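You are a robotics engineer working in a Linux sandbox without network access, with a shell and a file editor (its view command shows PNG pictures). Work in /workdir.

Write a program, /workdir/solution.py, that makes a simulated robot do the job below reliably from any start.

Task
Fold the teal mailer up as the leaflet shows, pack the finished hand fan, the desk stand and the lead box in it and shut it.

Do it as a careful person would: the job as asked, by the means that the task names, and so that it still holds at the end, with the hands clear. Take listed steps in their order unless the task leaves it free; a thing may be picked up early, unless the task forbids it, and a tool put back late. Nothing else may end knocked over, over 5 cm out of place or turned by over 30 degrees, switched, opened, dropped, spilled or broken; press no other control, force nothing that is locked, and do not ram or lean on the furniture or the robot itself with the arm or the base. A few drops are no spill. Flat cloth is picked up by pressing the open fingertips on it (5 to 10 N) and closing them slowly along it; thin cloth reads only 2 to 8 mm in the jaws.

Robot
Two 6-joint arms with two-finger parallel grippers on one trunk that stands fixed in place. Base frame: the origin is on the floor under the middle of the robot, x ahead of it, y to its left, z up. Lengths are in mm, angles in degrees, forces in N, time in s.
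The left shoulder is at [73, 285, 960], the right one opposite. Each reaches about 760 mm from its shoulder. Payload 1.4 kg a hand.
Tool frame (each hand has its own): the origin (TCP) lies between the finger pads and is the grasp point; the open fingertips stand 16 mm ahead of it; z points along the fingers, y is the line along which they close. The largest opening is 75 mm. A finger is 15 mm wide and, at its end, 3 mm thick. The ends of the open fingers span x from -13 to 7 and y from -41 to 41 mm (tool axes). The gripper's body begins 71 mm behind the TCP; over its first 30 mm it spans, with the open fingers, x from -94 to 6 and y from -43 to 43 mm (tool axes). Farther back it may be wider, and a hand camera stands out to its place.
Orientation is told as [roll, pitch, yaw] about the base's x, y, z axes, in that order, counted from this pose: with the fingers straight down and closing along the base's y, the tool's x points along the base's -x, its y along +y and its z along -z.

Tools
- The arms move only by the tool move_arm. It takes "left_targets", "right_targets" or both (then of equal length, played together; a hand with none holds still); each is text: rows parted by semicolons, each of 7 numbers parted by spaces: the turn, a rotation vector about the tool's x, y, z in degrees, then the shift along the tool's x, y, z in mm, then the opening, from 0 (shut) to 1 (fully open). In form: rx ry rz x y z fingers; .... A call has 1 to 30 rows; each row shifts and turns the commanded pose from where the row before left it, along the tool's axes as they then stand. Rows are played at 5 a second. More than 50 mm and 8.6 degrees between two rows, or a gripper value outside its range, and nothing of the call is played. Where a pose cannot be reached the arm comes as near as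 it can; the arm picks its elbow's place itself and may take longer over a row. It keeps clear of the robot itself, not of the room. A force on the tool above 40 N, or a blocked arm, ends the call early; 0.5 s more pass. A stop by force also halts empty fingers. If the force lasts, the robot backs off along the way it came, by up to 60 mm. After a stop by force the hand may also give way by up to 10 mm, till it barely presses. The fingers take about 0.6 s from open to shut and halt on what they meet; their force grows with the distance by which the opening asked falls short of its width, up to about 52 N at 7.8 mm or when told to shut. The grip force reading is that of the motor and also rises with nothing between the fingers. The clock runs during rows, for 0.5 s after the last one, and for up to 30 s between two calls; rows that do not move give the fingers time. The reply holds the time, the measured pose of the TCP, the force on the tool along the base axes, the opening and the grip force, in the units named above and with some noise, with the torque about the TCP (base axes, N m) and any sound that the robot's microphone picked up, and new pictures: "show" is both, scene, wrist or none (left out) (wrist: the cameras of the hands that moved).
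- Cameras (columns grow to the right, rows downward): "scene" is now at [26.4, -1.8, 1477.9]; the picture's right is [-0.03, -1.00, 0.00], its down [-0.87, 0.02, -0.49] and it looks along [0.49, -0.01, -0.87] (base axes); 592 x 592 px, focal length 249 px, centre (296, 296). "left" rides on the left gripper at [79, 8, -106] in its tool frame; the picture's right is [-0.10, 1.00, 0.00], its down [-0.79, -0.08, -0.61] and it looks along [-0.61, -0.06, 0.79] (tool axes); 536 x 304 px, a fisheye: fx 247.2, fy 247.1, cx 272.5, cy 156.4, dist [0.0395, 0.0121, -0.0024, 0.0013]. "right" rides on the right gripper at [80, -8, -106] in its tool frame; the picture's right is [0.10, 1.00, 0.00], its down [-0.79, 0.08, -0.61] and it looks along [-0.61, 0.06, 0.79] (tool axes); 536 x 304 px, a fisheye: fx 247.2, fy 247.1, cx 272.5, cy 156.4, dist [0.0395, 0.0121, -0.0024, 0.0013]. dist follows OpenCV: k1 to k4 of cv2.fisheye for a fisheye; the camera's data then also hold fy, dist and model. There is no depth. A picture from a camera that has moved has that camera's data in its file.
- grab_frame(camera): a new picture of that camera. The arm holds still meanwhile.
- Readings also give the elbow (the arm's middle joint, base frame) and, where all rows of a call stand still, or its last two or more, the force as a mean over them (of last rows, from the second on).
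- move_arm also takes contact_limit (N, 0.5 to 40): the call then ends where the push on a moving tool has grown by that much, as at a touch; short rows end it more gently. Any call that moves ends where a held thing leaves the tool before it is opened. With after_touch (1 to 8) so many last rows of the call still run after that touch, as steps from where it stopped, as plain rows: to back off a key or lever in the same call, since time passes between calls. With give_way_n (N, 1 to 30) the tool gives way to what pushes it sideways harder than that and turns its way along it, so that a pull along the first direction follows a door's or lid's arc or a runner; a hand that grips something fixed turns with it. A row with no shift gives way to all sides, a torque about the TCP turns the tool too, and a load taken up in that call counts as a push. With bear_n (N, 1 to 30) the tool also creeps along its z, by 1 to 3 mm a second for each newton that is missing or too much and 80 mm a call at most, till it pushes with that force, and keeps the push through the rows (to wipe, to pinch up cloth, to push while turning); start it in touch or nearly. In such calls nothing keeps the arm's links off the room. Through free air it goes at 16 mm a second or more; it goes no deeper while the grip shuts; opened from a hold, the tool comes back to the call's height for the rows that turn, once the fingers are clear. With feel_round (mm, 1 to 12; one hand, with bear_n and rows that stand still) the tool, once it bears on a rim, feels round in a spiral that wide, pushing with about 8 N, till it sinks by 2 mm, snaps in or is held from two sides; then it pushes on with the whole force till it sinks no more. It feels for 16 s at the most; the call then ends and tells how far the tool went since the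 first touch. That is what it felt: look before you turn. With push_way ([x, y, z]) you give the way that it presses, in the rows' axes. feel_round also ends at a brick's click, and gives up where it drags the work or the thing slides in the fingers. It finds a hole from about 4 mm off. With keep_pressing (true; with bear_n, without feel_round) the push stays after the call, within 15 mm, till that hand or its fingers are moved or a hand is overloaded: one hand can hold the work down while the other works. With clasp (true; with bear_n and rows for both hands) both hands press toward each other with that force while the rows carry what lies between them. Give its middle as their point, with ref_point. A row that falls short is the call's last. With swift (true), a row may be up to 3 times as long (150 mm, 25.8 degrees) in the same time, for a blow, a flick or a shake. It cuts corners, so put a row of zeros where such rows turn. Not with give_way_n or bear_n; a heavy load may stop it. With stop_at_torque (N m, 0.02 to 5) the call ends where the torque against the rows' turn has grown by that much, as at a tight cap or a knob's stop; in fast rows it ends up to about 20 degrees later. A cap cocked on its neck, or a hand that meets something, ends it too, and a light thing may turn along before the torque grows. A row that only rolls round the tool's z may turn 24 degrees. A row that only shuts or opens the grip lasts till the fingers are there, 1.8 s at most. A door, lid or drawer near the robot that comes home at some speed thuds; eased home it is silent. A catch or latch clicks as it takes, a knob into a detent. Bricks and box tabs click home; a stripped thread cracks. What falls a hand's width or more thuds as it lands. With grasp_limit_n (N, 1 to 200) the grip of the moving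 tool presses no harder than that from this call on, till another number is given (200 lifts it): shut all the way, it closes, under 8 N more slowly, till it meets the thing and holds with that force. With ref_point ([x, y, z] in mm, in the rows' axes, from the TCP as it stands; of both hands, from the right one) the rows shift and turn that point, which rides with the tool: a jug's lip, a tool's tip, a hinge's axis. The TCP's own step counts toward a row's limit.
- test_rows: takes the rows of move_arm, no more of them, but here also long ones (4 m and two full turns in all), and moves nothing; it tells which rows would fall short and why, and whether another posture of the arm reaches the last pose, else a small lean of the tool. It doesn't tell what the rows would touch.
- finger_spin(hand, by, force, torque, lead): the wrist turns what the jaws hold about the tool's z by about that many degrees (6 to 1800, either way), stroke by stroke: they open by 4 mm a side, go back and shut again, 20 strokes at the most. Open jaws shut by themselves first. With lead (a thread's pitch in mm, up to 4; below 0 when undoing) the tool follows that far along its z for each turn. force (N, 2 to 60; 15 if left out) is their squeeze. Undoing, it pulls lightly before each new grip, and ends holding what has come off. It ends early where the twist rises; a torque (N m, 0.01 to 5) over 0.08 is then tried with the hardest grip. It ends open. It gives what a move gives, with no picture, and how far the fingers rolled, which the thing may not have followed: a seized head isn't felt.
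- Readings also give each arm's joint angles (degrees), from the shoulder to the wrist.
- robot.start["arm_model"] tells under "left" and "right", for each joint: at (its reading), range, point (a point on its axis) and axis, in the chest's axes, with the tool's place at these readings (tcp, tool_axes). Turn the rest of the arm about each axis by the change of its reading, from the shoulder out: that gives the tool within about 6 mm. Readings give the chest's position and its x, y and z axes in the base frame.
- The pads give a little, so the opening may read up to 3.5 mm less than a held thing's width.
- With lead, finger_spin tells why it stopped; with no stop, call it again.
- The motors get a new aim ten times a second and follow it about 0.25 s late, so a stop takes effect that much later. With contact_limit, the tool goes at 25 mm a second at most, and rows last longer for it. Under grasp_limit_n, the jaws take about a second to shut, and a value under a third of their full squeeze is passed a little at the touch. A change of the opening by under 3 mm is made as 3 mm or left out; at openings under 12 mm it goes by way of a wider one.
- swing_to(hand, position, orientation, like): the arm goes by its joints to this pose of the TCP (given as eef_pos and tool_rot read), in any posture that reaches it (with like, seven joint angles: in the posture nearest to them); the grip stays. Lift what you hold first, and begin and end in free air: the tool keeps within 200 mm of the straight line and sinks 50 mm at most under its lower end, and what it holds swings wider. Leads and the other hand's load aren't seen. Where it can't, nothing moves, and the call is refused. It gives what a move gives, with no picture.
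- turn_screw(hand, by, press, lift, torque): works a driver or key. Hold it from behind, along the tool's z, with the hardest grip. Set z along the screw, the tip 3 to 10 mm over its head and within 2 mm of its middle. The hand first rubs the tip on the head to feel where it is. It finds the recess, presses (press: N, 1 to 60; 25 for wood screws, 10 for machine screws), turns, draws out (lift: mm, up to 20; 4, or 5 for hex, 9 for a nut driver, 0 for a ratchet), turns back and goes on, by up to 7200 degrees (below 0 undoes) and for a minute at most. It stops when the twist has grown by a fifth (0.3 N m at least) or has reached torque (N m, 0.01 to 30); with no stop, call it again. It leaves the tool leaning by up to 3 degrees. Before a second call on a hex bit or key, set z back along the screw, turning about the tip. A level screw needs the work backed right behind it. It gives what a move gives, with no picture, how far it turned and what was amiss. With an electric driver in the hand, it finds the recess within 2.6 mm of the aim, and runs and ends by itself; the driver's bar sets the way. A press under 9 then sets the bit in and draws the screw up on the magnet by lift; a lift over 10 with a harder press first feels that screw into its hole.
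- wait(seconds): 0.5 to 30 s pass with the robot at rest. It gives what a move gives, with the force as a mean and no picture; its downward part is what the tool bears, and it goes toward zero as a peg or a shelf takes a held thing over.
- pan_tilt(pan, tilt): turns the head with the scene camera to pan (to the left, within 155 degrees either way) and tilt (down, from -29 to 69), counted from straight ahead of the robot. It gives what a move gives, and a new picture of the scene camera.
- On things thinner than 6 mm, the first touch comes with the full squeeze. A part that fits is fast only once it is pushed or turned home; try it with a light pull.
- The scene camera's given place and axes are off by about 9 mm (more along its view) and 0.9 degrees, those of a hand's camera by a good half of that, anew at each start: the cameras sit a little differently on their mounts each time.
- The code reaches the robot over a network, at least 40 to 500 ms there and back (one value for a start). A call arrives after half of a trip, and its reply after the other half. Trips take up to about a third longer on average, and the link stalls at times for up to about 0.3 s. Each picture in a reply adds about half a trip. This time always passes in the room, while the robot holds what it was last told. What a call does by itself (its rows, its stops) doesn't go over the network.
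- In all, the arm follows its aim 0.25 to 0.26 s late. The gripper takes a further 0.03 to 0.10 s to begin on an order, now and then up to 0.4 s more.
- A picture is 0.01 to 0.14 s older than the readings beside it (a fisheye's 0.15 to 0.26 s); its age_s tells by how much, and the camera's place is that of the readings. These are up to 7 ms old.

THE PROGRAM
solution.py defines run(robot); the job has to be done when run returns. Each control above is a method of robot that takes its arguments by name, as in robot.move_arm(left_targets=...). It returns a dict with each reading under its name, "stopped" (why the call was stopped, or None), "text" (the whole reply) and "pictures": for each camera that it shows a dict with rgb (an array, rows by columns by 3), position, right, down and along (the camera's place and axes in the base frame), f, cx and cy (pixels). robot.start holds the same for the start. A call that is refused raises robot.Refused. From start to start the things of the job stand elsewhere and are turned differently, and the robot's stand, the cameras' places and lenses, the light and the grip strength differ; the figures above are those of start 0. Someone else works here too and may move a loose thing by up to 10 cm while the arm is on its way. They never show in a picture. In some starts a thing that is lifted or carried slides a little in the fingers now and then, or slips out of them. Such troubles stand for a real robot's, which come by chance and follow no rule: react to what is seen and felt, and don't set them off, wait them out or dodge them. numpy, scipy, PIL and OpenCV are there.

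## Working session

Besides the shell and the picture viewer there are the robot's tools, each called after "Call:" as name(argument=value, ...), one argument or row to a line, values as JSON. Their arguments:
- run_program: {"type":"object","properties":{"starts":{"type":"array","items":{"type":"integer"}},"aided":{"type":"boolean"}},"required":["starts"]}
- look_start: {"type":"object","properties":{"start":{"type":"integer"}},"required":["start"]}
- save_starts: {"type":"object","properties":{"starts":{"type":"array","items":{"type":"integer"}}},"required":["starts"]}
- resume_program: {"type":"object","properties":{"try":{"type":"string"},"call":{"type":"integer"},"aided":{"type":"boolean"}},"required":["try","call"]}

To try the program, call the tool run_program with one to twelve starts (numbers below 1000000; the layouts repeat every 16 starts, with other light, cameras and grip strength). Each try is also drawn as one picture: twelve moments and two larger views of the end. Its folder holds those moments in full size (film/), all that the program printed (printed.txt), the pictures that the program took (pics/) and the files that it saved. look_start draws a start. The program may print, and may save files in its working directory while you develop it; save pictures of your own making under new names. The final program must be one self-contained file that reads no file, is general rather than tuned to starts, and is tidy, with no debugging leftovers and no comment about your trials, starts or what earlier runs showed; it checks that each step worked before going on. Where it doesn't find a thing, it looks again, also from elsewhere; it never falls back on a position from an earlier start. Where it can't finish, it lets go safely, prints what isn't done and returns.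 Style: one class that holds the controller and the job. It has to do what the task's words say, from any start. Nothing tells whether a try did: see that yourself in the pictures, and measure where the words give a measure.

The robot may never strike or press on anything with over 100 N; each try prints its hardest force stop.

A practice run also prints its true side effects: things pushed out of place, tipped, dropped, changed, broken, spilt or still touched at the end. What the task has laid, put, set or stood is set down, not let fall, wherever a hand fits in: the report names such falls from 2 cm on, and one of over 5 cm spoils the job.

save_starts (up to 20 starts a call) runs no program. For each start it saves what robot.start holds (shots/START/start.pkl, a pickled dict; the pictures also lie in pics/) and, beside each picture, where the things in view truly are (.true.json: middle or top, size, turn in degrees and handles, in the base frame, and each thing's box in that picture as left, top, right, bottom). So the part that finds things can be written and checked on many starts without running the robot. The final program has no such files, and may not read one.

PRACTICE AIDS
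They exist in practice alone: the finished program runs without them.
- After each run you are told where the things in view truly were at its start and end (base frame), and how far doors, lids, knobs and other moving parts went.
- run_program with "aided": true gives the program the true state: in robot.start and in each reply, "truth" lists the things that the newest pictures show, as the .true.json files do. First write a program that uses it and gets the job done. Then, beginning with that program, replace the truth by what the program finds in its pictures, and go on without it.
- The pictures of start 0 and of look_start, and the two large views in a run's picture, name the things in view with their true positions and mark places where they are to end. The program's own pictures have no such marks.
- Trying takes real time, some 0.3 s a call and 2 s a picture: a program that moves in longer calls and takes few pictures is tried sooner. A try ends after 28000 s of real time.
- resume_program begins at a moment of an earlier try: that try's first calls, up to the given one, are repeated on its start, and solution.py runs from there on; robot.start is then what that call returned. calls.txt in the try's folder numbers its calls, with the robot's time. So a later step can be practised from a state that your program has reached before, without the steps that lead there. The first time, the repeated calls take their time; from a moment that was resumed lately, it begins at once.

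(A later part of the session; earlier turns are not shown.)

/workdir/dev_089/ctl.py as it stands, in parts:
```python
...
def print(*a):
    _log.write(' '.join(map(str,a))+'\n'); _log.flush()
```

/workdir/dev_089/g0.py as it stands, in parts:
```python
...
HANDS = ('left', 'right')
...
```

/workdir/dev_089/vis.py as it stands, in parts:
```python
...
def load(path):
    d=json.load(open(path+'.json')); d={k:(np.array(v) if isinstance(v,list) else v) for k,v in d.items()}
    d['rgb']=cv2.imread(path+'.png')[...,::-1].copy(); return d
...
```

```bash
cd /workdir; cat dev/g1.py; cat dev/t8.py
```

```text
class MailerJob:
    def __init__(self, robot):
        self.robot = robot
        self.reading = robot.start
        self.command = {hand: self.read_pose(hand) for hand in HANDS}
        self.goal = dict(self.command)
        self.opening = {hand: min(1.0, self.reading[hand + '_opening'] / 75) for hand in HANDS}
        self.heading = {hand: np.zeros(6) for hand in HANDS}
        self.push = {hand: np.zeros(3) for hand in HANDS}
        self.trim = {hand: np.zeros(6) for hand in HANDS}
        self.error = {hand: np.zeros(16) for hand in HANDS}
        self.origin, self.yaw, self.angles = vec(350, 0, TABLE), 0.0, {}
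        self.places, self.awkward, self.cramped, self.table_colour = {}, set(), set(), {}
        self.head = self.other_teal = self.free = self.work = self.far = self.first = None
        self.held = self.grip = self.carried = self.seat = None
        self.clicks, self.tabs_home = 0, {}

    # ------------------------------------------------------------------ the arms

    def call(self, control, **arguments):
        reply = getattr(self.robot, control)(**arguments)
        if 'left_eef_pos' in reply:
            self.reading = reply
        self.clicks += reply['text'].count('click')
        return reply

    def read_pose(self, hand):
        angles = Rotation.from_euler('xyz', self.reading[hand + '_tool_rot'], degrees=True)
        return vec(*self.reading[hand + '_eef_pos']), angles.as_matrix() @ DOWN

    def read_joints(self, hand):
        q = inverse(hand, *self.read_pose(hand))
        return np.delete(vec(*self.reading[hand + '_joint angles']), 2) if q is None else q

    @staticmethod
    def weight_torque(hand, q):
        """The torque that a kilogram at the hand's middle puts on each joint."""
        _, R, J = forward(hand, q)
        return -9.81 * (J[2] + np.cross(J[3:].T, R @ vec(-0.04, 0, -0.11))[:, 2])

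    def trail(self, hand, q):
        """By how much friction holds each joint back from its command."""
        return (FRICTION[0] + FRICTION[1] * np.abs(self.weight_torque(hand, q))) * self.heading[hand]

    def misreading(self, hand, q, error, lag):
        """By how much the joints truly stand off their readings."""
        return error[:6] + SAG * self.weight_torque(hand, q) - PLAY * lag

    def true_pose(self, hand, q, error, lag):
        """Where the TCP is at these readings; the error holds the joints' offsets and the shoulder's."""
        p, R, _ = forward(hand, q + self.misreading(hand, q, error, lag))
        tilt = turn(Y, error[9])
        return CHEST + tilt @ (p - CHEST) + error[6:9], tilt @ R

    def pose(self, hand):
        q = self.read_joints(hand)
        return self.true_pose(hand, q, self.error[hand], self.trail(hand, q))

    def joints_for(self, hand, p, R):
        """The readings at which the TCP truly has this pose."""
        error, tilt = self.error[hand], turn(Y, -self.error[hand][9])
        q = inverse(hand, *within_reach(hand, CHEST + tilt @ (p - error[6:9] - CHEST), tilt @ R))
        return q - self.misreading(hand, q, error, self.trail(hand, q))

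    def swing(self, hand, p, R):
        """Go to a pose through free air, which also makes the commanded pose known."""
        self.heading[hand] = np.sign(self.joints_for(hand, p, R) - self.read_joints(hand))
        q = self.joints_for(hand, p, R)
        self.command[hand] = forward(hand, q + self.trail(hand, q))[:2]
        angles = Rotation.from_matrix(self.command[hand][1] @ DOWN).as_euler('xyz', degrees=True)
        self.call('swing_to', hand=hand, position=self.command[hand][0].tolist(), orientation=angles.tolist(),
                  like=np.insert(q, 2, 0).tolist())
        self.goal[hand], self.push[hand], self.trim[hand] = (p, R), np.zeros(3), np.zeros(6)

    def move(self, left=None, right=None, step=25.0, insist=True, **options):
        """Take one hand or both through waypoints (place, axes, opening, force on the work).

        What a waypoint leaves out stays as it is.  Each joint is led by what friction and the
        force will hold it back.  Where a touch on the table stops a hand on its course, it goes on once.
        """
        ways = {}
        for hand, way in (('left', left), ('right', right)):
            if way is not None:
                ways[hand] = [(*self.goal[hand], self.opening[hand], self.push[hand])]
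                for point in way:
                    point = (*point, None, None, None, None)[:4]
                    ways[hand].append(tuple(old if new is None else new for old, new in zip(ways[hand][-1], point)))
        rows, heads_for = {hand: [] for hand in ways}, []
        for i in range(1, max(map(len, ways.values()))):
            legs = {hand: (way[min(i, len(way)) - 1], way[min(i, len(way) - 1)]) for hand, way in ways.items()}
            lengths = [apart(a, b) + (2.5 * np.linalg.norm(b[3] - a[3]), 0) for a, b in legs.values()]
            count = max(1, math.ceil(np.max(np.divide(lengths, (step, 6.5))) - 1e-6))
            heads_for += [i] * count
            for hand, (a, b) in legs.items():
                rows[hand] += [(*between(a, b, t), b[2], a[3] + t * (b[3] - a[3])) for t in np.linspace(0, 1, count + 1)[1:]]
        for hand, way in ways.items():
            if apart(way[0], way[-1])[0] > 45:
                self.trim[hand] = np.zeros(6)
            if not way[1][3].any():
                self.goal[hand] = self.pose(hand)
        done = 0
        while done < len(heads_for):
            aims = {hand: [self.aim(hand, *row) for row in rows[hand][done:done + 24]] for hand in ways}
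            reply, played = self.play(aims, **options)
            done += played
            if reply['stopped'] and (self.carried or 'left the tool' not in reply['stopped']):
                break
        if (insist and 'at 40 N' in (reply['stopped'] or '')
                and all(apart(self.pose(hand), rows[hand][done - 1])[0] < 30 for hand in ways)):
            rest = {hand: way[min(heads_for[done - 1], len(way) - 1):] for hand, way in ways.items()}
            return self.move(**rest, step=step, insist=False, **options)
        return reply

    def aim(self, hand, p, R, opening, push):
        """The pose to command so that the hand comes to (p, R) and pushes with this force."""
        change = self.joints_for(hand, p, R) - self.joints_for(hand, *self.goal[hand])
        self.heading[hand] = np.clip(self.heading[hand] + change / 0.15, -1, 1)
        q = self.joints_for(hand, p, R)
        arm = forward(hand, q)[2].T @ np.vstack([np.eye(3), np.cross(R[:, 2] * 0.016, np.eye(3)).T])
        self.goal[hand], self.opening[hand], self.push[hand] = (p, R), opening, push
        q = q + self.trail(hand, q) + arm @ push / STIFFNESS + self.trim[hand]
        p, R, _ = forward(hand, np.clip(q, JOINT_RANGE[:, 0] + 1, JOINT_RANGE[:, 1] - 1))
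        return p - X * min(0, off_trunk(p, R)), R, opening

    def play(self, aims, **options):
        """Send commanded poses as rows, dividing those that are too long; also tells how many were played."""
        paths, numbers = {hand: [self.command[hand]] for hand in aims}, []
        for number, poses in enumerate(zip(*aims.values()), 1):
            legs = [(path, path[-1], pose) for path, pose in zip(paths.values(), poses)]
            parts = math.ceil(max(1, *((apart(a, b) / (48, 8.4)).max() for _, a, b in legs)))
            numbers += [number] * parts
            for path, a, b in legs:
                path += [(*between(a, b, (k + 1) / parts), b[2]) for k in range(parts)]
        for first in range(0, len(numbers), 30):
            last = min(first + 30, len(numbers))
            reply = self.call('move_arm', **{hand + '_targets': as_rows(path[first:last + 1]) for hand, path in paths.items()},
                              **options)
            short = re.findall(r'(left|right) hand out of reach.*?\(row (\d+):.*?short by ([\d.]+) mm and ([\d.]+)', reply['text'])
            ended = re.findall(r'stopped in row (\d+)', reply['text']) or [row for _, row, _, _ in short]
            last = min([last] + [first + max(int(row), 1) for row in ended])
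            for hand, path in paths.items():
                self.command[hand] = path[last][:2]
            for hand, _, *missing in short:
                row = apart(paths[hand][last - 1], paths[hand][last]) * (1, 3)
                share = vec(*missing) * (1, 3) @ row / (row @ row + 1e-6)
                self.command[hand] = between(paths[hand][last], paths[hand][last - 1], min(share, 1))
                self.goal[hand] = self.pose(hand)
            if reply['stopped']:
                self.resume(aims)
            if reply['stopped'] or short:
                break
        return reply, numbers[last - 1]

    def resume(self, moved):
        """After a stop, the robot commands the measured poses; a hand that holds the work presses again."""
        self.command = {hand: self.read_pose(hand) for hand in HANDS}
        for hand in HANDS:
            if hand in moved:
                self.goal[hand] = self.pose(hand)
                self.push[hand], self.trim[hand], self.heading[hand] = np.zeros(3), np.zeros(6), np.zeros(6)
            elif self.push[hand].any():
                push = self.push[hand]
                self.play({hand: [self.aim(hand, *self.goal[hand], self.opening[hand], push * t) for t in (0.3, 0.7, 1)]})

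    def settle(self, *hands, within=1.5, tries=3, most=2.0):
        """Take out what is left of the joints' lag; a wrist joint is led by so many degrees at the most."""
        for _ in range(tries):
            late = [hand for hand in hands if apart(self.pose(hand), self.goal[hand])[0] > within]
            if not late:
                return
            for hand in late:
                lag = self.joints_for(hand, *self.goal[hand]) - self.read_joints(hand)
                far = np.abs(lag) > vec(0.08, 0.08, 0.1, 0.2, 0.2, 0.4)
                onward = far & (lag * self.heading[hand] > 0.9 * np.abs(lag))
                limit = vec(2, 2, 2, most, most, most)
                self.trim[hand] = np.clip(self.trim[hand] + np.where(onward, lag, 0), -limit, limit)
                self.heading[hand] = np.where(far, np.sign(lag), self.heading[hand])
            self.move(**{hand: [()] for hand in late})

    # ------------------------------------------------------------------ frames

    def axes(self):
        return turn(Z, self.yaw)

    def to_base(self, point):
        return self.origin + np.asarray(point, float) @ self.axes().T

    def to_box(self, point):
        return (point - self.origin) @ self.axes()

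    def at(self, point, R, opening=None, push=(0, 0, 0), spot=(0, 0, 16)):
        """The waypoint that puts a spot of the tool at a point of the box frame."""
        R = self.axes() @ R
        return self.to_base(point) - R @ vec(*spot), R, opening, self.axes() @ vec(*push)

    def where(self, hand, spot=(0, 0, 16)):
        p, R = self.pose(hand)
        return self.to_box(p + R @ vec(*spot))

    # ------------------------------------------------------------------ the cameras

    def shot(self, camera, reply=None):
        """A picture, with the camera's calibrated place and axes added to it."""
        if camera != 'scene':
            self.call('wait', seconds=0.5)                   # a hand's picture is older than its readings
        reply = reply or self.call('grab_frame', camera=camera)
        picture = dict(reply['pictures'][camera], name=camera)
        picture['teal'], picture['bright'], picture['blue'] = colours(picture)
        place, axes = vec(*picture['position']), camera_axes(picture)
        if camera == 'scene':
            picture['view'] = self.head or (place, axes)
        else:
            (p, R), q = self.read_pose(camera), self.read_joints(camera)
            told = None if self.push[camera].any() else inverse(camera, *self.command[camera])
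            picture['lag'] = self.trail(camera, q) if told is None else np.clip(told - q, -2.4, 2.4)
            picture['joints'], picture['mount'] = q, (R.T @ (place - p), R.T @ axes)
            picture['view'] = self.hand_view(picture, self.error[camera])
        if camera in self.table_colour:
            self.classify(picture)
        return picture

    def hand_view(self, picture, error):
        p, R = self.true_pose(picture['name'], picture['joints'], error, picture['lag'])
        return p + R @ (picture['mount'][0] + error[10:13]), R @ from_rotvec(error[13:]) @ picture['mount'][1]

    def find_blank(self, picture):
        """Place the flat blank by laying its shape over the teal on the table."""
        teal = self.ground_map(picture, (picture['teal'] > 0.12) & (picture['blue'] < 0.09))
        score, self.origin, self.yaw = best_match(teal, folded({}), range(-70, 71, 2))
        return score > 0.7

    def fit_blank(self, picture):
        """The camera's place and axes in the box frame, from the flat blank's outline.

        Also gives the weight matrix of that estimate; None where too little of the outline shows.
        """
        points, ways = along_polygon(np.c_[BLANK, np.full(len(BLANK), CARD)], 6)
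        outward = np.cross(Z, ways)
        place, axes = self.to_box(picture['view'][0]), self.axes().T @ picture['view'][1]
        spread = vec(20, 20, 20, 5, 5, 5) if picture['name'] != 'scene' else vec(15, 15, 15, 2, 2, 2)

        def pixels(x, p):
            return project(picture, place + x[:3], from_rotvec(x[3:]) @ axes, p)

        x = np.zeros(6)
        for reach in (30, 25, 20, 12, 8, 5, 4, 3) if picture['name'] != 'scene' else (8, 5, 3, 3):
            uv = pixels(x, points)
            normal = (pixels(x, points + ways) - uv)[:, ::-1] * vec(1, -1)
            normal /= np.linalg.norm(normal, axis=1)[:, None]
            normal *= np.sign(np.sum(normal * (pixels(x, points + outward) - uv), 1))[:, None]
            s = np.arange(-reach - 3, reach + 3.1, 0.5)
            line = uv[:, None] + s[None, :, None] * normal[:, None]
            teal, bright = sample(picture['teal'], line), sample(picture['bright'], line)
            border = (teal[:, :-12] > 0.13) & (teal[:, 12:] < 0.04) & (bright[:, 12:] > 0.9 * bright[:, :-12])
            drop = np.nan_to_num(np.where(border, teal[:, 4:-8] - teal[:, 8:-4], 0))
            drop *= np.exp(-0.5 * (s[6:-6] / reach) ** 2)
            good = drop.max(1) > 0.03
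            if good.sum() < 40:
                return None
            first = drop.argmax(1)[good]
            across = np.take_along_axis(teal[good], first[:, None] + np.arange(13), 1)
            share = np.clip((across - across[:, -1:]) / (across[:, :1] - across[:, -1:]), 0, 1).sum(1)
            found = uv[good] + (s[first] + 0.5 * share - 0.25)[:, None] * normal[good]
            prior = (reach / 3 / spread) ** 2
            for _ in range(4):
                miss = np.array([np.sum((pixels(x + 0.01 * d, points[good]) - found) * normal[good], 1)
                                 for d in np.vstack([np.zeros(6), np.eye(6)])])
                slope, weight = (miss[1:] - miss[0]) / 0.01, 1 / (1 + (4 * miss[0] / reach) ** 2)
                information = (slope * weight) @ slope.T + np.diag(prior)
                x = x - np.linalg.solve(information, slope @ (weight * miss[0]) + prior * x)
        if np.median(np.abs(miss[0])) > 0.8:
            return None
        return place + x[:3], from_rotvec(x[3:]) @ axes, information

    @staticmethod
    def find_fingertips(pictures):
        """The pixels of the two open fingertips: the ends of what is dark in all of the pictures."""
        green = np.percentile([p['rgb'][..., 1] for p in pictures], 70, axis=0).astype(np.float32)
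        green = cv2.resize(cv2.GaussianBlur(green, (0, 0), 0.6), None, fx=4, fy=4, interpolation=cv2.INTER_CUBIC)
        tips = []
        for sign in (-1, 1):
            u, v = np.round(4 * project(pictures[0], *pictures[0]['mount'], vec(7, 39 * sign, 16))).astype(int)
            window = green[v - 100:v + 200, u - 130:u + 130]
            dark = window < (np.percentile(window, 3) + np.percentile(window, 65)) / 2
            _, labels = cv2.connectedComponents(dark.astype(np.uint8))
            finger = np.bincount(labels[-1][labels[-1] > 0], minlength=1).argmax()
            rows, columns = np.nonzero((labels == finger) & dark)
            if not len(rows) or rows.min() == 0:
                return None
            tips.append(vec(columns[rows < rows.min() + 6].mean() + 0.5 + u - 130, rows.min() + v - 100) / 4)
        return np.array(tips)

    def solve_calibration(self, sights, tips):
        """Fit both arms' misreadings, their cameras' mounts and the blank's place to the sights."""
        spread = vec(0.7, 0.4, 0.4, 3, 1.6, 1.8, 1.6, 1.6, 1.6, 0.35, 4, 4.5, 5, 0.5, 0.4, 0.4)
        usual = vec(0, 0.16, 0.06, 0.96, 0, 0, -0.7, 0, -1.4, -1, 0, 0, 0, 0, 0, 0)
        weights = []
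        for picture, fit in sights:
            loose = np.diag(vec(7, 7, 8, 0.7, 0.7, 0.7) ** 2)
            if picture['name'] != 'scene':
                J = forward(picture['name'], picture['joints'])[2]
                lever = np.cross(J[3:].T, (picture['view'][0] - forward(picture['name'], picture['joints'])[0]) / 1000).T
                J = np.vstack([self.axes().T @ (J[:3] + lever) * 17.45, self.axes().T @ J[3:]]) * vec(.05, .07, .06, .35, .22, .25)
                loose = J @ J.T + np.diag(vec(0.4, 0.4, 0.4, 0.05, 0.05, 0.05) ** 2)
            weights.append(np.linalg.cholesky(np.linalg.inv(np.linalg.inv(fit[2]) + loose)).T)

        def misses(x):
            errors = {'left': x[:16], 'right': x[16:32]}
            origin, axes = vec(x[32], x[33], TABLE), turn(Z, x[34])
            out = []
            for (picture, fit), weight in zip(sights, weights):
                hand = picture['name']
                place, view = picture['view'] if hand == 'scene' else self.hand_view(picture, errors[hand])
                out.append(weight @ np.r_[(place - origin) @ axes - fit[0], to_rotvec(axes.T @ view @ fit[1].T)])
            for hand, error in errors.items():
                home = forward(hand, inverse(hand, vec(350, 320 * SIDE[hand], 850), DOWN))[2][:3] * 17.45
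                out.append((error - usual + np.r_[np.zeros(6), home @ error[:6], np.zeros(7)]) / spread)
                if tips[hand] is not None:
                    picture = next(p for p, _ in sights if p['name'] == hand)
                    place, view = picture['mount'][0] + error[10:13], from_rotvec(error[13:]) @ picture['mount'][1]
                    out.append((project(picture, place, view, np.array([[7, -39, 16], [7, 39, 16]])) - tips[hand]).ravel() / 0.5)
            return np.concatenate(out)

        x = np.r_[self.error['left'], self.error['right'], self.origin[:2], self.yaw]
        for stage in range(4):
            miss = misses(x)
            slope = np.array([misses(x + 0.01 * d) - miss for d in np.eye(len(x))]) / 0.01
            trust = 1 / (1 + (miss / 4) ** 2) if stage else 1
            x = x - np.linalg.solve((slope * trust) @ slope.T, slope @ (trust * miss))
        self.error = {'left': x[:16], 'right': x[16:32]}
        self.origin, self.yaw = vec(x[32], x[33], TABLE), x[34]

    @staticmethod
    def round_blank(picture, fit):
        """The colours of the table just outside the flat blank."""
        points, ways = along_polygon(np.c_[BLANK, np.zeros(len(BLANK))], 10)
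        pixels = project(picture, *fit[:2], points + 22 * np.cross(Z, ways))
        found = np.nan_to_num([sample(layer.astype(float), pixels) for layer in np.moveaxis(picture['rgb'], -1, 0)]).T
        return found[(found[:, 0] > 1.05 * found[:, 2]) & (found[:, 0] > 70)]

    def park(self, *hands):
        self.move(**{hand: [(vec(240, 430 * SIDE[hand], 960), DOWN, 1.0, np.zeros(3))] for hand in hands}, step=45)

    def view_poses(self, hand, count=8):
        """Poses, as unlike each other as can be, from which a hand's camera sees most of the flat blank."""
        picture, mirror, poses = self.shot(hand), vec(1, SIDE[hand], 1), []
        outline = self.to_base(along_polygon(np.c_[BLANK, np.zeros(len(BLANK))], 12)[0])
        for x, y, *lean in itertools.product((350, 440, 530), (40, 220), (0, 30, 60), (-15, 10, 35), (-30, 20, 70)):
            R = leaning(*lean) * mirror * mirror[:, None]
            p = vec(x, y, TABLE + 125) * mirror
            pixels = project(picture, p + R @ picture['mount'][0], R @ picture['mount'][1], outline)
            if (slack(hand, p, R) > 12 and ((p + HAND_CORNERS @ R.T).min(0) > (215, -999, TABLE + 80)).all()
                    and ((pixels > 10) & (pixels < (526, 294))).all(1).mean() > 0.5):
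                poses.append((inverse(hand, p, R) * (2, 2, 1.5, 1, 1, 0.6), p, R))
        chosen = poses[len(poses) // 2:][:1]
        while len(chosen) < min(count, len(poses)):
            chosen.append(max(poses, key=lambda pose: min(np.linalg.norm(pose[0] - other[0]) for other in chosen)))
        return [pose[1:] for pose in sorted(chosen, key=lambda pose: pose[0][5])]

    def sight_blank(self):
        """A scene picture that shows the flat blank, and the camera's place as it follows from the blank's outline."""
        self.head = None
        for pan, tilt in ((0, 58), (0, 66), (20, 55), (-20, 55)):
            picture = self.shot('scene', self.call('pan_tilt', pan=pan, tilt=tilt))
            fit = self.find_blank(picture) and self.fit_blank(picture)
            if fit:
                return picture, fit
        raise RuntimeError('the mailer was not found')

    def calibrate(self):
        """Use the flat blank as the target that calibrates the arms and all three cameras.

        Tells whether it has lain still meanwhile.
        """
        sights, tips = [self.sight_blank()], {}
        for hand in HANDS:
            pictures = []
            for p, R in self.view_poses(hand):
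                self.travel(hand, (p, R, 1.0), (p, R), step=45)
                pictures.append(self.shot(hand))
            self.rise(hand)
            self.park(hand)
            tips[hand] = self.find_fingertips(pictures)
            fits = [(picture, fit) for picture in pictures for fit in [self.fit_blank(picture)] if fit]
            if len(fits) < 2:
                return False
            sights += fits
        self.solve_calibration(sights, tips)
        self.head = self.to_base(sights[0][1][0]), self.axes() @ sights[0][1][1]
        self.goal = {hand: self.pose(hand) for hand in HANDS}
        for camera in ('scene', *HANDS):
            self.table_colour[camera] = np.median(np.vstack([self.round_blank(*s) for s in sights if s[0]['name'] == camera]), 0)
        self.debug('calibrated', ''.join(p['name'][0] for p, _ in sights), self.origin, self.yaw)
        again = self.fit_blank(self.shot('scene'))
        self.debug('again', again and apart(again, sights[0][1]))
        return bool(again) and apart(again, sights[0][1])[0] < 14
import sys,glob,pickle
exec(''.join(open(f).read() for f in sorted(glob.glob('/workdir/dev/g[0-8].py'))))
np.set_printoptions(precision=1,suppress=True,linewidth=200)
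run,a,b,hand=sys.argv[1],int(sys.argv[2]),int(sys.argv[3]),sys.argv[4]
for x in pickle.load(open(f'/workdir/runs/{run}/rec.pkl','rb'))['rec']:
    if a<=x['n']<=b:
        r=x['r']; print(x['n'],x['control'],r.get('t'),r.get(hand+'_eef_pos'),r.get(hand+'_tool_rot'),'F',r.get(hand+'_wrist_force'),'o',r.get(hand+'_opening'),'cmd',x['cmd'][hand][0],'goal',x['goal'][hand][0],r.get('stopped'))
        if len(sys.argv)>5: print('    ',x['args'])
```

```bash
cd /workdir; cat > /tmp/fa.py <<'E'
import sys,glob,pickle
exec(''.join(open(f).read() for f in sorted(glob.glob('/workdir/dev/g[0-8].py'))))
np.set_printoptions(precision=1,suppress=True,linewidth=200)
run,a,b=sys.argv[1],int(sys.argv[2]),int(sys.argv[3])
for x in pickle.load(open(f'/workdir/runs/{run}/rec.pkl','rb'))['rec']:
    if a<=x['n']<=b:
        r=x['r']
        for h in HANDS:
            print(x['n'],h,r.get(h+'_eef_pos'),r.get(h+'_tool_rot'),'q',r.get(h+'_joint angles'),'elbow',r.get(h+'_elbow'))
        if x['n']==241: print(r.get('text'))
E
python3 /tmp/fa.py 089_start29 238 244; cat dev/g0.py | sed -n 1,260p; cat dev/sim.py
```

```text
238 left [263.4, 309.1, 817.1] [-16.5, -11.0, 6.6] q [-15.2, 0.1, 0.0, 145.7, 25.9, 72.1, -8.9] elbow [80.0, 305.0, 1224.0]
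238 right [355.0, -10.6, 761.2] [0.5, -15.7, 2.9] q [44.6, 41.3, 0.0, 99.8, 26.8, 99.9, 40.5] elbow [198.0, -163.9, 1157.8]
239 left [364.3, 194.6, 808.2] [-12.9, -10.5, 7.8] q [12.0, 19.5, 0.0, 124.1, 22.1, 81.4, 19.7] elbow [166.0, 277.0, 1209.0]
239 right [358.2, -13.6, 761.3] [0.8, -15.6, 0.6] q [43.8, 41.3, 0.0, 99.8, 26.9, 100.0, 42.1] elbow [200.1, -165.8, 1158.0]
240 left [364.7, 188.1, 813.8] [-12.3, -9.2, 9.0] q [13.2, 19.8, 0.0, 121.9, 25.1, 82.1, 22.1] elbow [166.2, 275.0, 1207.9]
240 right [358.9, -15.1, 761.0] [0.9, -15.4, -0.5] q [43.6, 41.3, 0.0, 99.8, 27.1, 100.0, 42.9] elbow [201.1, -166.0, 1158.3]
241 left [358.2, 181.6, 814.4] [-13.2, -10.6, 10.1] q [14.4, 17.5, 0.0, 125.2, 22.2, 82.3, 24.4] elbow [155.8, 275.0, 1211.9]
241 right [359.1, -16.1, 761.1] [1.1, -15.1, -1.4] q [43.3, 41.2, 0.0, 99.8, 27.3, 99.8, 43.5] elbow [201.0, -166.9, 1158.1]
t: 498.0
left_eef_pos: [358.2, 181.6, 814.4]
left_tool_rot: [-13.2, -10.6, 10.1]
left_wrist_force: [2.8, 4.3, 2.3]
left_moment: [-0.05, -0.14, -0.03]
left_opening: 0.0
left_grasp_force: 42.4
left_joint angles: [14.4, 17.5, 0.0, 125.2, 22.2, 82.3, 24.4]
left_elbow: [155.8, 275.0, 1211.9]
right_eef_pos: [359.1, -16.1, 761.1]
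right_tool_rot: [1.1, -15.1, -1.4]
right_wrist_force: [-4.2, -7.5, 13.7]
right_moment: [1.82, -0.95, -0.59]
right_opening: 9.0
right_grasp_force: 56.8
right_joint angles: [43.3, 41.2, 0.0, 99.8, 27.3, 99.8, 43.5]
right_elbow: [201.0, -166.9, 1158.1]
left joints allow a turn about the tool's z of: [150.0, -90.0]
the left forearm leant on something, up to 17 N
chest position: [-0.4, 0.2, 960.1]
chest axes: [[1.0, 0.0, 0.0004], [0.0, 1.0, -0.0001], [-0.0004, 0.0001, 1.0]]
head pan, tilt: [0.0, 57.9]
242 left [347.5, 181.4, 812.4] [-13.2, -11.2, 10.7] q [15.2, 15.5, 0.0, 128.6, 20.1, 82.9, 25.5] elbow [147.2, 276.0, 1214.0]
242 right [359.5, -17.1, 761.3] [1.0, -15.0, -1.5] q [43.1, 41.2, 0.0, 99.8, 27.4, 99.8, 43.5] elbow [201.9, -166.9, 1159.0]
243 left [347.1, 181.2, 812.1] [-13.2, -11.2, 10.6] q [15.2, 15.5, 0.0, 128.7, 20.1, 83.0, 25.5] elbow [147.2, 276.0, 1214.0]
243 right [359.5, -17.8, 761.2] [0.9, -15.0, -1.5] q [43.1, 41.2, 0.0, 99.9, 27.4, 99.8, 43.4] elbow [202.0, -168.0, 1158.9]
244 left [364.5, 296.5, 846.2] [-28.3, -20.3, 10.0] q [-14.5, 9.9, 0.0, 130.5, 21.6, 60.2, -4.8] elbow [123.1, 315.8, 1220.0]
244 right [359.1, -15.9, 761.3] [0.4, -15.6, 1.8] q [43.6, 41.2, 0.0, 99.9, 26.9, 100.1, 40.7] elbow [200.0, -166.0, 1159.0]
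"""Fold the teal mailer, pack the fan, the desk stand and the lead box in it, and shut it.

Lengths are in mm and angles in degrees.  The box frame has its origin on the table under the
middle of the mailer's floor, x toward the lid, y to the left and z up.
"""
import contextlib
import itertools
import math
import re

import cv2
import numpy as np
from scipy.ndimage import map_coordinates
from scipy.spatial.transform import Rotation

HANDS = ('left', 'right')
SIDE = {'left': 1, 'right': -1}
OTHER = {'left': 'right', 'right': 'left'}
X, Y, Z = np.eye(3)
TIP, OUTER_TIP = (0, 0, 16), (0, 37.5, 16)                   # spots of the left tool
HAND_CORNERS = np.array([(-95, -45, -50), (-95, 45, -50), (105, 0, -106), (-73, 0, -150)])
BODY = (860, 875), (168, 105)                                # how far ahead the robot's trunk ends, by height
DOWN = np.diag([-1.0, 1.0, -1.0])
CHEST = np.array([60, 0, 960.0])
TABLE = 740.0
CARD = 3.0
FRONT_CREASE = np.array([-64, 0, 1.5])

JOINT_RANGE = np.array([[-148, 173], [-88, 118], [2, 175], [-88, 88], [2, 178], [-118, 118]], float)
STIFFNESS = np.radians([75, 75, 75, 14, 12, 10])            # N m per degree
FRICTION = np.array([[0.27, 0.2, 0.15, 1.1, 0.75, 0.9],      # degrees that a moving joint trails,
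                     [0, 0.26, 0.32, 1.0, 0, 0]])           # and how that grows with its load
SAG = np.array([0, 0.17, -0.09, 0.75, 0.6, 1.9])            # of the links below their motors, degrees per N m
PLAY = np.array([0.48, 0.1, 0.12, 0.52, 0.5, 0.71])          # the share of a motor's lag that its link adds

# One half of the flat blank's outline, from the thumb notch round to the middle of the tuck flap.
OUTLINE = [(-128.3, 10), (-128.3, 109.8), (-125.8, 109.8), (-125.8, 144), (-112, 170), (-70, 170),
           (-65.5, 170), (-65.5, 179.5), (-61.5, 179.5), (-59, 249), (59, 249), (61.5, 179.5),
           (65.5, 179.5), (65.5, 170), (70, 170), (112, 170), (125.8, 144), (125.8, 109.8),
           (129, 109.8), (129, 101.7), (133, 101.7), (137.5, 116), (147, 131), (165, 147.5),
           (185, 158), (228, 158), (249, 101.7), (253.7, 101.7), (253.7, 98), (297, 98), (308, 93),
           (312, 83), (312, 0)]
BLANK = np.array(OUTLINE + [(x, -y) for x, y in OUTLINE[-2::-1]], float)

FAN, STAND, LEAD_BOX = 'hand fan', 'desk stand', 'lead box'
TAKER = {FAN: 'left', STAND: 'right', LEAD_BOX: 'right'}
WIDTH = {FAN: 42, STAND: 36, LEAD_BOX: 36}                   # where they are held
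SQUEEZE = {FAN: 35, STAND: 18, LEAD_BOX: 18}
BERTH = {FAN: (-17, 0), STAND: (42, 47), LEAD_BOX: (42, -47)}    # their places in the box
LIFT = 42                                                    # how high they are carried over the table

CELL = 4.0                                                   # of the maps of the table
GROUND = np.stack(np.broadcast_arrays(np.arange(-60, 980, CELL)[:, None], np.arange(-700, 700, CELL), TABLE), -1)


def vec(*values):
    return np.array(values, float)


def unit(v):
    return np.asarray(v, float) / np.linalg.norm(v)


def turn(axis, degrees):
    return Rotation.from_rotvec(unit(axis) * math.radians(degrees)).as_matrix()


def from_rotvec(degrees):
    return Rotation.from_rotvec(np.radians(degrees)).as_matrix()


def to_rotvec(matrix):
    return np.degrees(Rotation.from_matrix(matrix).as_rotvec())


def sind(degrees):
    return math.sin(math.radians(degrees))


def cosd(degrees):
    return math.cos(math.radians(degrees))


def between(a, b, share):
    """The pose that lies this share of the way from one pose (place, axes) to another."""
    return a[0] + share * (b[0] - a[0]), a[1] @ from_rotvec(share * to_rotvec(a[1].T @ b[1]))


def apart(a, b):
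    """The distance and the angle between two poses."""
    return vec(np.linalg.norm(b[0] - a[0]), np.linalg.norm(to_rotvec(a[1].T @ b[1])))


def off_trunk(p, R):
    """How far a hand at this pose is in front of the robot's trunk."""
    x, _, z = (p + HAND_CORNERS @ R.T).T
    return (x - np.interp(z, *BODY)).min()


def as_rows(path):
    """The text of the rows that lead through poses (place, axes, opening) from the first one on."""
    steps = ((*to_rotvec(a[1].T @ b[1]), *(b[0] - a[0]) @ a[1], b[2]) for a, b in zip(path, path[1:]))
    return '; '.join(' '.join(f'{value:.3f}' for value in step) for step in steps)


def leaning(out, near=0.0, yaw=0.0):
    """The left tool's axes when it leans outward and toward the robot, with its camera turned outward."""
    return from_rotvec(vec(-out, -near, 0)) @ turn(Z, -yaw) @ DOWN


def forward(hand, q):
    """The TCP's place and axes at these six joint angles, and the Jacobian there (m, rad)."""
    s = SIDE[hand]
    points = np.array([[60, 0, 960], [80, 0, 960], [80, 0, 1224], [325, 0, 1284], [399, 0, 1284],
                       [399, 0, 1284]], float) + 300 * s * Y
    axes = np.array([-s * Z, Y, Y, Y, s * Z, -s * X])
    turns = from_rotvec(axes * (q - vec(0, 0, 90, 0, 90, 0))[:, None])
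    R, p = np.eye(3), np.zeros(3)
    for i in range(6):
        shift = points[i] - turns[i] @ points[i]
        points[i], axes[i] = R @ points[i] + p, R @ axes[i]
        p, R = R @ shift + p, R @ turns[i]
    p = R @ vec(565.3, 300 * s, 1240) + p
    return p, R @ np.column_stack([-Z, Y, X]), np.vstack([np.cross(axes, p - points).T / 1000, axes.T])


def inverse(hand, p, R):
    """The six joint angles for a pose of the TCP, or None where it is out of reach."""
    s = SIDE[hand]
    wrist = p - 166.3 * R[:, 2] - 44 * R[:, 0] - vec(60, 300 * s, 960)
    yaw = math.atan2(wrist[1], wrist[0])
    ahead, across = vec(math.cos(yaw), math.sin(yaw), 0), vec(-math.sin(yaw), math.cos(yaw), 0)
    pitch = math.atan2(-R[2, 2], R[:, 2] @ ahead)
    link = ahead * math.cos(pitch) - Z * math.sin(pitch)
    reach, height = (wrist - 74 * link) @ ahead - 20, (wrist - 74 * link)[2]
    upper, fore, span = 264.0, math.hypot(245, 60), math.hypot(reach, height)
    if not upper - fore < span < upper + fore:
        return None
    lift = math.atan2(height, reach) + math.acos((upper ** 2 + span ** 2 - fore ** 2) / (2 * upper * span))
    slope = math.atan2(height - upper * math.sin(lift), reach - upper * math.cos(lift)) - math.atan2(60, 245)
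    level = np.cross(across, link)
    roll = math.atan2(R[:, 0] @ np.cross(R[:, 2], level), R[:, 0] @ level)
    swing = math.asin(np.clip(R[:, 2] @ across, -1, 1))
    bend = (pitch + slope + math.pi) % (2 * math.pi) - math.pi
    return np.degrees([-s * yaw, math.pi / 2 - lift, lift - slope, bend, math.pi / 2 + s * swing, -s * roll])


def slack(hand, p, R):
    """How many degrees the nearest joint is from the end of its range at a pose."""
    q = inverse(hand, p, R)
    if q is None:
        return -99.0
    return float(min((q - JOINT_RANGE[:, 0]).min(), (JOINT_RANGE[:, 1] - q).min(), q[2] - 22))


def within_reach(hand, p, R):
    """This pose, or the nearest one that the arm reaches by leaning the tool about its fingertips."""
    across = np.cross(Z, p - vec(60, 300 * SIDE[hand], 0))
    for lean in sorted(range(-40, 41, 2), key=abs):
        leaned = turn(across, lean) @ R
        place = p + 16 * (R - leaned)[:, 2]
        if slack(hand, place, leaned) > 3:
            return place, leaned
    raise RuntimeError(f'the {hand} hand cannot reach {np.round(p)}')


def project(picture, place, axes, points):
    """Pixels of points for a camera at this place, with these axes (right, down, along)."""
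    d = (points - place) @ axes
    if 'dist' not in picture:
        return d[..., :2] / np.maximum(d[..., 2:], 1.0) * picture['f'] + vec(picture['cx'], picture['cy'])
    r = np.hypot(d[..., 0], d[..., 1]) + 1e-9
    t = np.arctan2(r, d[..., 2])
    bent = t * np.polyval([*picture['dist'][::-1], 1], np.minimum(t, 1.5) ** 2)
    return d[..., :2] * (bent / r)[..., None] * vec(picture['f'], picture['fy']) + vec(picture['cx'], picture['cy'])


def sample(image, pixels):
    return map_coordinates(image, [pixels[..., 1] - 0.5, pixels[..., 0] - 0.5], order=1, cval=np.nan)


def colours(picture):
    """How teal, how bright and how blue each pixel is."""
    r, g, b = np.moveaxis(cv2.GaussianBlur(picture['rgb'].astype(np.float32), (0, 0), 0.7), -1, 0)
    return (g - r) / (g + r + 20), (r + g + b) / 3, (b - g) / (b + g + 20)


def camera_axes(picture):
    u, _, v = np.linalg.svd(np.column_stack([picture['right'], picture['down'], picture['along']]))
    return u @ v


def along_polygon(corners, spacing):
    """Points along a polygon's longer sides, and the sides' directions there."""
    points, ways = [], []
    for a, b in zip(corners[:-1], corners[1:]):
        count = int(np.linalg.norm(b - a) / spacing - 0.4)
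        points += [a + (b - a) * (i + 0.5) / count for i in range(count)]
        ways += [unit(b - a)] * max(count, 0)
    return np.array(points), np.array(ways)


def prism(outline, low=0.0, high=CARD):
    return np.array([(x, y, z) for z in (low, high) for x, y in outline], float)


def block(x0, x1, y0, y1, low=0.0, high=CARD):
    return prism([(x0, y0), (x1, y0), (x1, y1), (x0, y1)], low, high)


def panel_list():
    """Each panel's name, the panel that it hangs on, a point of its crease, the crease's axis and its shape."""
    flap = [(253.7, 98), (297, 98), (308, 93), (312, 83)]
    ear = prism([(67, 109.8), (125.8, 109.8), (125.8, 144), (112, 170), (67, 170)])
    wing = prism([(133, 101.7), (137.5, 116), (147, 131), (165, 147.5), (185, 158), (228, 158), (249, 101.7)])
    panels = [('floor', None, (64, 0), Y, block(-64, 64, -113.3, 113.3)),
              ('front', 'floor', (-64, 0), Y, block(-128.3, -64, -109.8, 109.8)),
              ('back', 'floor', (64, 0), -Y, block(64, 129, -109.8, 109.8)),
              ('lid', 'back', (129, 0), -Y, block(129, 253.7, -101.7, 101.7)),
              ('flap', 'lid', (253.7, 0), -Y, prism(flap + [(x, -y) for x, y in flap[::-1]]))]
    for hand, s in SIDE.items():
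        panels += [(f'{hand}_{name}', parent, (0, s * y), s * X, shape * (1, s, 1)) for name, parent, y, shape in (
            ('front_ear', 'front', 109.8, ear * (-1, 1, 1)), ('back_ear', 'back', 109.8, ear),
            ('outer', 'floor', 113.3, block(-65.5, 65.5, 113.3, 178.3)),
            ('top', hand + '_outer', 178.3, block(-61.5, 61.5, 178.3, 185)),
            ('inner', hand + '_top', 185, block(-60, 60, 185, 249)), ('wing', 'lid', 101.7, wing))]
    return panels


PANELS = panel_list()

# The things as convex solids; the fan's x points to the end of its handle.
SHAPES = {FAN: [prism([(35 * cosd(a) - 52.5, 35 * sind(a)) for a in range(0, 360, 30)], 0, 44)]
          + [block(x, x + 36, -21, 21, 0, 28) for x in (-20.5, 15.5, 51.5)],
          STAND: [block(-34, 34, -19, 19), block(-25, 25, -18, 18, 0, 26)],
          LEAD_BOX: [block(-37.5, 37.5, -18, 18, 0, 22)]}


def folded(angles):
    """The mailer's panels in the box frame; the floor's angle tips it about the back wall's crease."""
    frames, solids = {None: (np.zeros(3), np.eye(3))}, []
    turns = from_rotvec([axis * angles.get(name, 0.0) for name, _, _, axis, _ in PANELS])
    for (name, parent, crease, _, shape), T in zip(PANELS, turns):
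        (p, R), crease = frames[parent], vec(*crease, CARD / 2)
        p, R = frames[name] = p + R @ (crease - T @ crease), R @ T
        solids.append(shape @ R.T + p)
    return solids


def placed(solids, place, axes):
    return [solid @ axes.T + place for solid in solids]


def paint(outlines, shape):
    """A mask of the convex hulls of these sets of (column, row) points."""
    mask = np.zeros(shape, np.uint8)
    for outline in outlines:
        points = np.round((np.clip(outline, -3000, 3000) - 0.5) * 16).astype(np.int32)
        cv2.fillConvexPoly(mask, cv2.convexHull(points), 1, shift=4)
    return mask
import sys,glob,json,pickle
exec(''.join(open(f).read() for f in sorted(glob.glob('/workdir/dev/g[0-8].py'))))
from scipy.spatial import ConvexHull,cKDTree
np.set_printoptions(precision=1,suppress=True,linewidth=200)
def boxv(x,y,z): return np.array([[a,b,c] for a in x for b in y for c in z],float)
def cyl(a,b,r,n=12):
    a=vec(*a);b=vec(*b);d=unit(b-a);u=unit(np.cross(d,[.3,.5,.8]));v=np.cross(d,u)
    return np.array([e+r*(u*np.cos(t)+v*np.sin(t)) for e in(a,b) for t in np.arange(n)*2*np.pi/n])
def frames(hand,q):
    s=SIDE[hand]
    pts=np.array([[60,0,960],[80,0,960],[80,0,1224],[325,0,1284],[399,0,1284],[399,0,1284]],float)+300*s*Y
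    axes=np.array([-s*Z,Y,Y,Y,s*Z,-s*X]);T=from_rotvec(axes*(q-vec(0,0,90,0,90,0))[:,None]);R=np.eye(3);p=np.zeros(3);out=[]
    for i in range(6):
        p,R=R@(pts[i]-T[i]@pts[i])+p,R@T[i]; out.append((p+R@(300*s*Y),R))
    return out
def handparts(hand,g):
    o=37.5*g; P={}
    for sg,n in ((1,'f+'),(-1,'f-')):
        a=np.array([[7,0,16],[-7,0,16],[7,3,16],[-7,3,16],[8,0,-18],[8,12,-18],[-35,0,-22],[-35,11,-22],[10,0,-52],[10,24,-52],[-50,0,-52],[-50,24,-52]],float)
        b=np.array([[-35,0,-22],[-35,11,-22],[-58,0,-38],[-58,22,-38],[-95,0,-50],[-95,34,-50],[-95,0,-66],[-95,34,-66],[10,0,-52],[10,24,-52],[10,0,-62],[10,24,-62]],float)
        for v,m in ((a,n),(b,n+'root')): P[m]=(v+[0,o,0])*[1,sg,1]
    P['plate']=boxv((-94,6),(-43,43),(-85,-62)); P['block']=boxv((-94,-70),(-15,15),(-106,-85))
    P['motor']=cyl((-44,0,-85),(-44,0,-195),29)
    y=8*SIDE[hand]; P['rod']=boxv((-20,85),(y-5,y+5),(-125,-115))
    P['cam']=(boxv((-14,14),(-14,14),(-22,2))@turn(Y,-37.5).T)+[79,y,-106]
    return P
def parts(hand,p,R,g):
    P={k:v@R.T+p for k,v in handparts(hand,g).items()}
    q=inverse(hand,p,R)
    if q is None: return P
    F=frames(hand,q); tr=lambda v,i:v@F[i][1].T+F[i][0]
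    P['m5']=tr(cyl((399,0,1284+33),(399,0,1284+88),30),3)
    P['l4']=tr(np.vstack([cyl((325,-33,1284),(325,33,1284),32),boxv((360,375),(-25,25),(1284,1284+70))]),3)
    P['fore']=tr(np.vstack([boxv((130,),(-33,33),(1248,1320)),boxv((300,),(-27,27),(1258,1312))]),2)
    P['elbow']=tr(np.vstack([cyl((80,-45,1224),(80,45,1224),42),boxv((100,140),(-40,40),(1250,1325))]),2)
    P['upper']=tr(boxv((50,110),(-33,33),(990,1200)),1)
    return P
def surface(v,d=5):
    H=ConvexHull(v);out=[]
    for t in v[H.simplices]:
        n=int(max(np.linalg.norm(t-np.roll(t,1,0),axis=1))/d)+1
        i,j=np.meshgrid(np.arange(n+1),np.arange(n+1));m=i+j<=n
        out.append(t[0]+np.outer(i[m]/n,t[1]-t[0])+np.outer(j[m]/n,t[2]-t[0]))
    P=np.vstack(out); return P[np.unique(np.round(P/(d*.7)).astype(int),axis=0,return_index=True)[1]]
def gjk(A,B):
    "distance between convex vertex sets (0 when they overlap)"
    from scipy.optimize import nnls
    D=(A[:,None]-B[None]).reshape(-1,3); w,_=nnls(np.vstack([D.T,np.full(len(D),1e4)]),np.r_[0,0,0,1e4]); return np.linalg.norm(w@D)
def gap(P,Q,skip=()):
    best=(1e9,'','')
    c=[(np.linalg.norm(a.mean(0)-b.mean(0))-np.linalg.norm(a-a.mean(0),axis=1).max()-np.linalg.norm(b-b.mean(0),axis=1).max(),k,l) for k,a in P.items() for l,b in Q.items() if k not in skip and l not in skip and (k,l) not in skip]
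    for lb,k,l in sorted(c):
        if lb>best[0]: break
        best=min(best,(round(float(gjk(P[k],Q[l])),1),k,l))
    return best
WING=[(133,101.7),(137.5,116),(147,131),(165,147.5),(185,158),(228,158),(249,101.7)]
def panels(a):
    "a: dict of hinge angles (fw bw lid tf, l/r + fe be ow wt iw lw) -> convex slabs in the box frame"
    out={}
    def hinge(T,pt,ax,name):
        R=turn(ax,a.get(name,0)); pt=vec(*pt,1.5); return (T[0]+T[1]@(pt-R@pt),T[1]@R)
    def put(n,T,poly): out[n]=np.array([[x,y,z] for z in(0,3) for x,y in poly],float)@T[1].T+T[0]
    I=(np.zeros(3),np.eye(3)); rc=lambda x0,x1,w:[(x0,-w),(x1,-w),(x1,w),(x0,w)]
    put('base',I,rc(-64,64,113.3)); fw=hinge(I,(-64,0),Y,'fw');put('fw',fw,rc(-128.3,-64,109.8))
    bw=hinge(I,(64,0),-Y,'bw');put('bw',bw,rc(64,129,109.8)); lid=hinge(bw,(129,0),-Y,'lid');put('lid',lid,rc(129,253.7,101.7))
    put('tf',hinge(lid,(253.7,0),-Y,'tf'),[(253.7,-98),(297,-98),(308,-93),(312,-83),(312,83),(308,93),(297,98),(253.7,98)])
    for s,n in((1,'l'),(-1,'r')):
        m=lambda P,sx=1:[(x*sx,y*s) for x,y in P]; ear=[(67,109.8),(125.8,109.8),(125.8,144),(112,170),(70,170),(67,167)]
        put(n+'fe',hinge(fw,(0,s*109.8),s*X,n+'fe'),m(ear,-1)); put(n+'be',hinge(bw,(0,s*109.8),s*X,n+'be'),m(ear))
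        ow=hinge(I,(0,s*113.3),s*X,n+'ow');put(n+'ow',ow,m([(-65.5,113.3),(65.5,113.3),(65.5,178.3),(-65.5,178.3)]))
        wt=hinge(ow,(0,s*178.3),s*X,n+'wt');put(n+'wt',wt,m([(-61.5,178.3),(61.5,178.3),(61.5,185),(-61.5,185)]))
        put(n+'iw',hinge(wt,(0,s*185),s*X,n+'iw'),m([(-61.5,185),(61.5,185),(59,249),(-59,249)]))
        put(n+'lw',hinge(lid,(0,s*101.7),s*X,n+'lw'),m(WING))
    return out
def draw(groups,eye,target,size=440,scale=0.9):
    d=unit(vec(*target)-vec(*eye)); r=unit(np.cross(d,Z if abs(d[2])<.99 else X)); dn=np.cross(d,r); A=np.column_stack([r,dn,d])
    im=np.full((size,size,3),235,np.uint8); zb=np.full((size,size),1e9); yy,xx=np.mgrid[:size,:size]
    for P,col in groups:
        for k,v in P.items():
            c=(v-vec(*target))@A*scale+[size/2,size/2,0]; H=ConvexHull(c); m=np.zeros((size,size),np.uint8)
            o=ConvexHull(c[:,:2]).vertices; cv2.fillPoly(m,[np.round(c[o,:2]).astype(np.int32)],1); idx=np.nonzero(m)
            E=H.equations[H.equations[:,2]<-1e-3]
            if not len(idx[0]) or not len(E): continue
            zz=-(E[:,0,None]*idx[1]+E[:,1,None]*idx[0]+E[:,3,None])/E[:,2,None]; f=zz.argmax(0); z=np.minimum(zz.max(0),c[:,2].max()); ok=z<zb[idx]
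            sh=0.6+0.4*(E[:,:3]@unit([-.4,-.7,-.6])); zb[idx[0][ok],idx[1][ok]]=z[ok]; im[idx[0][ok],idx[1][ok]]=np.clip(sh[f[ok],None]*np.array(col),0,255)
    return im
O=vec(360,0,TABLE)
def tp(pt,R,g,spot=(0,0,16)): return (O+vec(*pt)-R@vec(*spot),R,g)
def scene(a,L=None,Rr=None):
    g=[({k:v+O for k,v in panels(a).items()},(170,180,60))]
    if L: g.append((parts('left',*L),(90,90,200)))
    if Rr: g.append((parts('right',*Rr),(200,120,90)))
    return g
def sheet(scenes,views=((-1,-.35,.6),),fn='a',size=340,scale=0.7,tgt=(20,0,70)):
    ims=[]
    for g in scenes:
        for v in views: ims.append(draw(g,O+vec(*tgt)+vec(*v)*1000,O+vec(*tgt),size,scale))
    n=min(len(ims),1380//size)
    while len(ims)%n: ims.append(ims[0]*0)
    cv2.imwrite(f'/workdir/view/{fn}.png',np.vstack([np.hstack(ims[i:i+n]) for i in range(0,len(ims),n)]))
def loadpic(path):
    d=json.load(open(path+'.json')); d={k:(np.array(v) if isinstance(v,list) else v) for k,v in d.items()}
    d['rgb']=cv2.imread(path+'.png')[...,::-1].copy(); return d
def rpose(r,h): return vec(*r[h+'_eef_pos']),Rotation.from_euler('xyz',r[h+'_tool_rot'],degrees=True).as_matrix()@DOWN,r[h+'_opening']/75
```

```bash
cd /workdir; grep -l leant runs/08*/log.txt runs/09*/log.txt; for f in $(grep -l leant runs/08[3-9]*/log.txt runs/09*/log.txt); do echo $f; grep -A1 leant $f | cut -c1-140| head -8; done; ls runs/089_start29 runs/089_start29/film; sed -n 1,30p runs/089_start29/log.txt | cut -c1-200
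```

```text
runs/085_start0/log.txt
runs/089_start29/log.txt
runs/085_start0/log.txt
  # 266 the left forearm leant on something, up to 4 N
[268 408s] astride: l [-28.9 108.   51.1] e=[-6.   3.5 -4.5] r=1.8 F=[ 0.8 -3.4  2.2] o=70.9 | box 377 -57 741 -3 0 bw=86 fw=90 lbe=89 liw=4
runs/089_start29/log.txt
  # 239 the left forearm leant on something, up to 11 N
[239] ear -1 123: l [-5.4 89.2 55.3] e=[23.   6.2 10.3] r=4.8 F=[-1.2  3.9  1.8] o=0.0
  # 240 the left forearm leant on something, up to 16 N
[240] ear -1 128: l [-5.5 82.7 60.7] e=[34.3 10.3 15.7] r=7.3 F=[-0.1  5.2  1.5] o=0.0
  # 241 the left forearm leant on something, up to 17 N
[241] ear -1 140: l [-16.9  77.7  60.6] e=[37.  11.3 15.6] r=8.0 F=[2.9 4.2 2.3] o=0.0
  # 242 the left forearm leant on something, up to 17 N
  # 243 the left forearm leant on something, up to 17 N
runs/089_start29:
calls.txt
film
film.png
log.txt
pics
printed.txt
rec.pkl
solution.py

runs/089_start29/film:
00_0s.png
01_46s.png
02_111s.png
03_172s.png
04_290s.png
05_373s.png
06_481s.png
07_575s.png
08_691s.png
09_749s.png
10_873s.png
11_886s.png
calibrated sllllllllrrrrrrrr [353.8 144.4 740. ] 10.78638467930344
again [3.6 0.2]
tie [0.8 1.4 0. ] -0.21361532069656164
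survey [385. 100. 740.] 712.0
  spot[61] hand fan scene [531.5 494.7   8.6] d= [2.7 5.2] 0.6 q 0.9 0.07
  spot[61] desk stand scene [ 396.9 -186.9  169.4] d= [ 0.1 -3.3] 0.4 q 0.91 0.08
  spot[61] lead box scene [ 505.3 -161.5   46. ] d= [ 3.5 -2.9] -1.0 q 0.81 0.07
== MARK surveyed call 61 t 95.2
aside hand fan (0, -10, 0) [531.5 494.7 740. ] [524. 460. 740.] 90
  spot[64] hand fan left [531.6 490.2   8.4] d= [2.8 0.7] 0.4 q 0.75 0.03
  spot[67] hand fan left [528.4 488.9   8.5] d= [-0.5 -0.5] 0.5 q 0.67 0.03
[70] shut: l [243.3 306.4   4.1] e=[ 2.   0.2 -2.9] r=0.5 F=[ 4.7  1.9 -0.3] o=41.9
  seat[74] hand fan [ 7.2 -3.9 -0.7] q 0.62 0.04 d= [-2.   0.9  0.8] tilt 1
  spot[80] hand fan left [529.4 464.   88.9] d= [ 1.5 -0.4] -0.1 q 0.75 0.02
[80] aside: l [222.9 275.8  82.6] e=[-3.  -0.7  0.4] r=0.7 F=[-0.1  0.1 -1.8] o=74.7
aside desk stand (1, -5, 0) [ 396.9 -186.9  740. ] [ 544. -240.  740.] -180
  spot[83] desk stand right [ 394.1 -182.3  169.3] d= [-2.7  1.3] 0.3 q 0.95 0.04
  spot[86] desk stand right [ 397.7 -184.3  168.5] d= [ 0.8 -0.7] -0.5 q 0.97 0.03
[90] shut: r [ -18.4 -328.5    8.7] e=[ 3.1 -0.   1.7] r=0.8 F=[1.6 0.5 0.6] o=40.0
  seat[94] desk stand [0.2 1.3 4.6] q 0.97 0.04 d= [-1.6  3.  -0.1] tilt 2
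  spot[100] desk stand right [ 545.9 -241.4 -179.8] d= [ 1.1 -1.9] -0.8 q 0.93 0.06
[100] aside: r [ 102.3 -410.4   86.1] e=[-3.8  1.2 -1.5] r=0.7 F=[-0.3 -0.3 -1.1] o=75.0
  locate[103] d= [1.1 0.4] 0.0 q 0.95 0.04  | box 353 143 741 11 0  
== MARK cleared call 103 t 171.9
  locate[105] d= [1.4 0.2] 0.1 q 0.94 0.04  | box 353 143 741 11 0  
carried [380.9 110.9   7.2]
carried [384.1 100.6   4. ]
  locate[113] d= [ 1.6 -0.7] 0.7 q 0.95 0.04  | box 378 106 742 5 0  
[113] slid: l [ -1.5 192.8 110.9] e=[ 5.3 -1.1  0.9] r=1.1 F=[-0.4  0.  -0.2] o=0.0
== MARK prepare call 113 t 190.9
```

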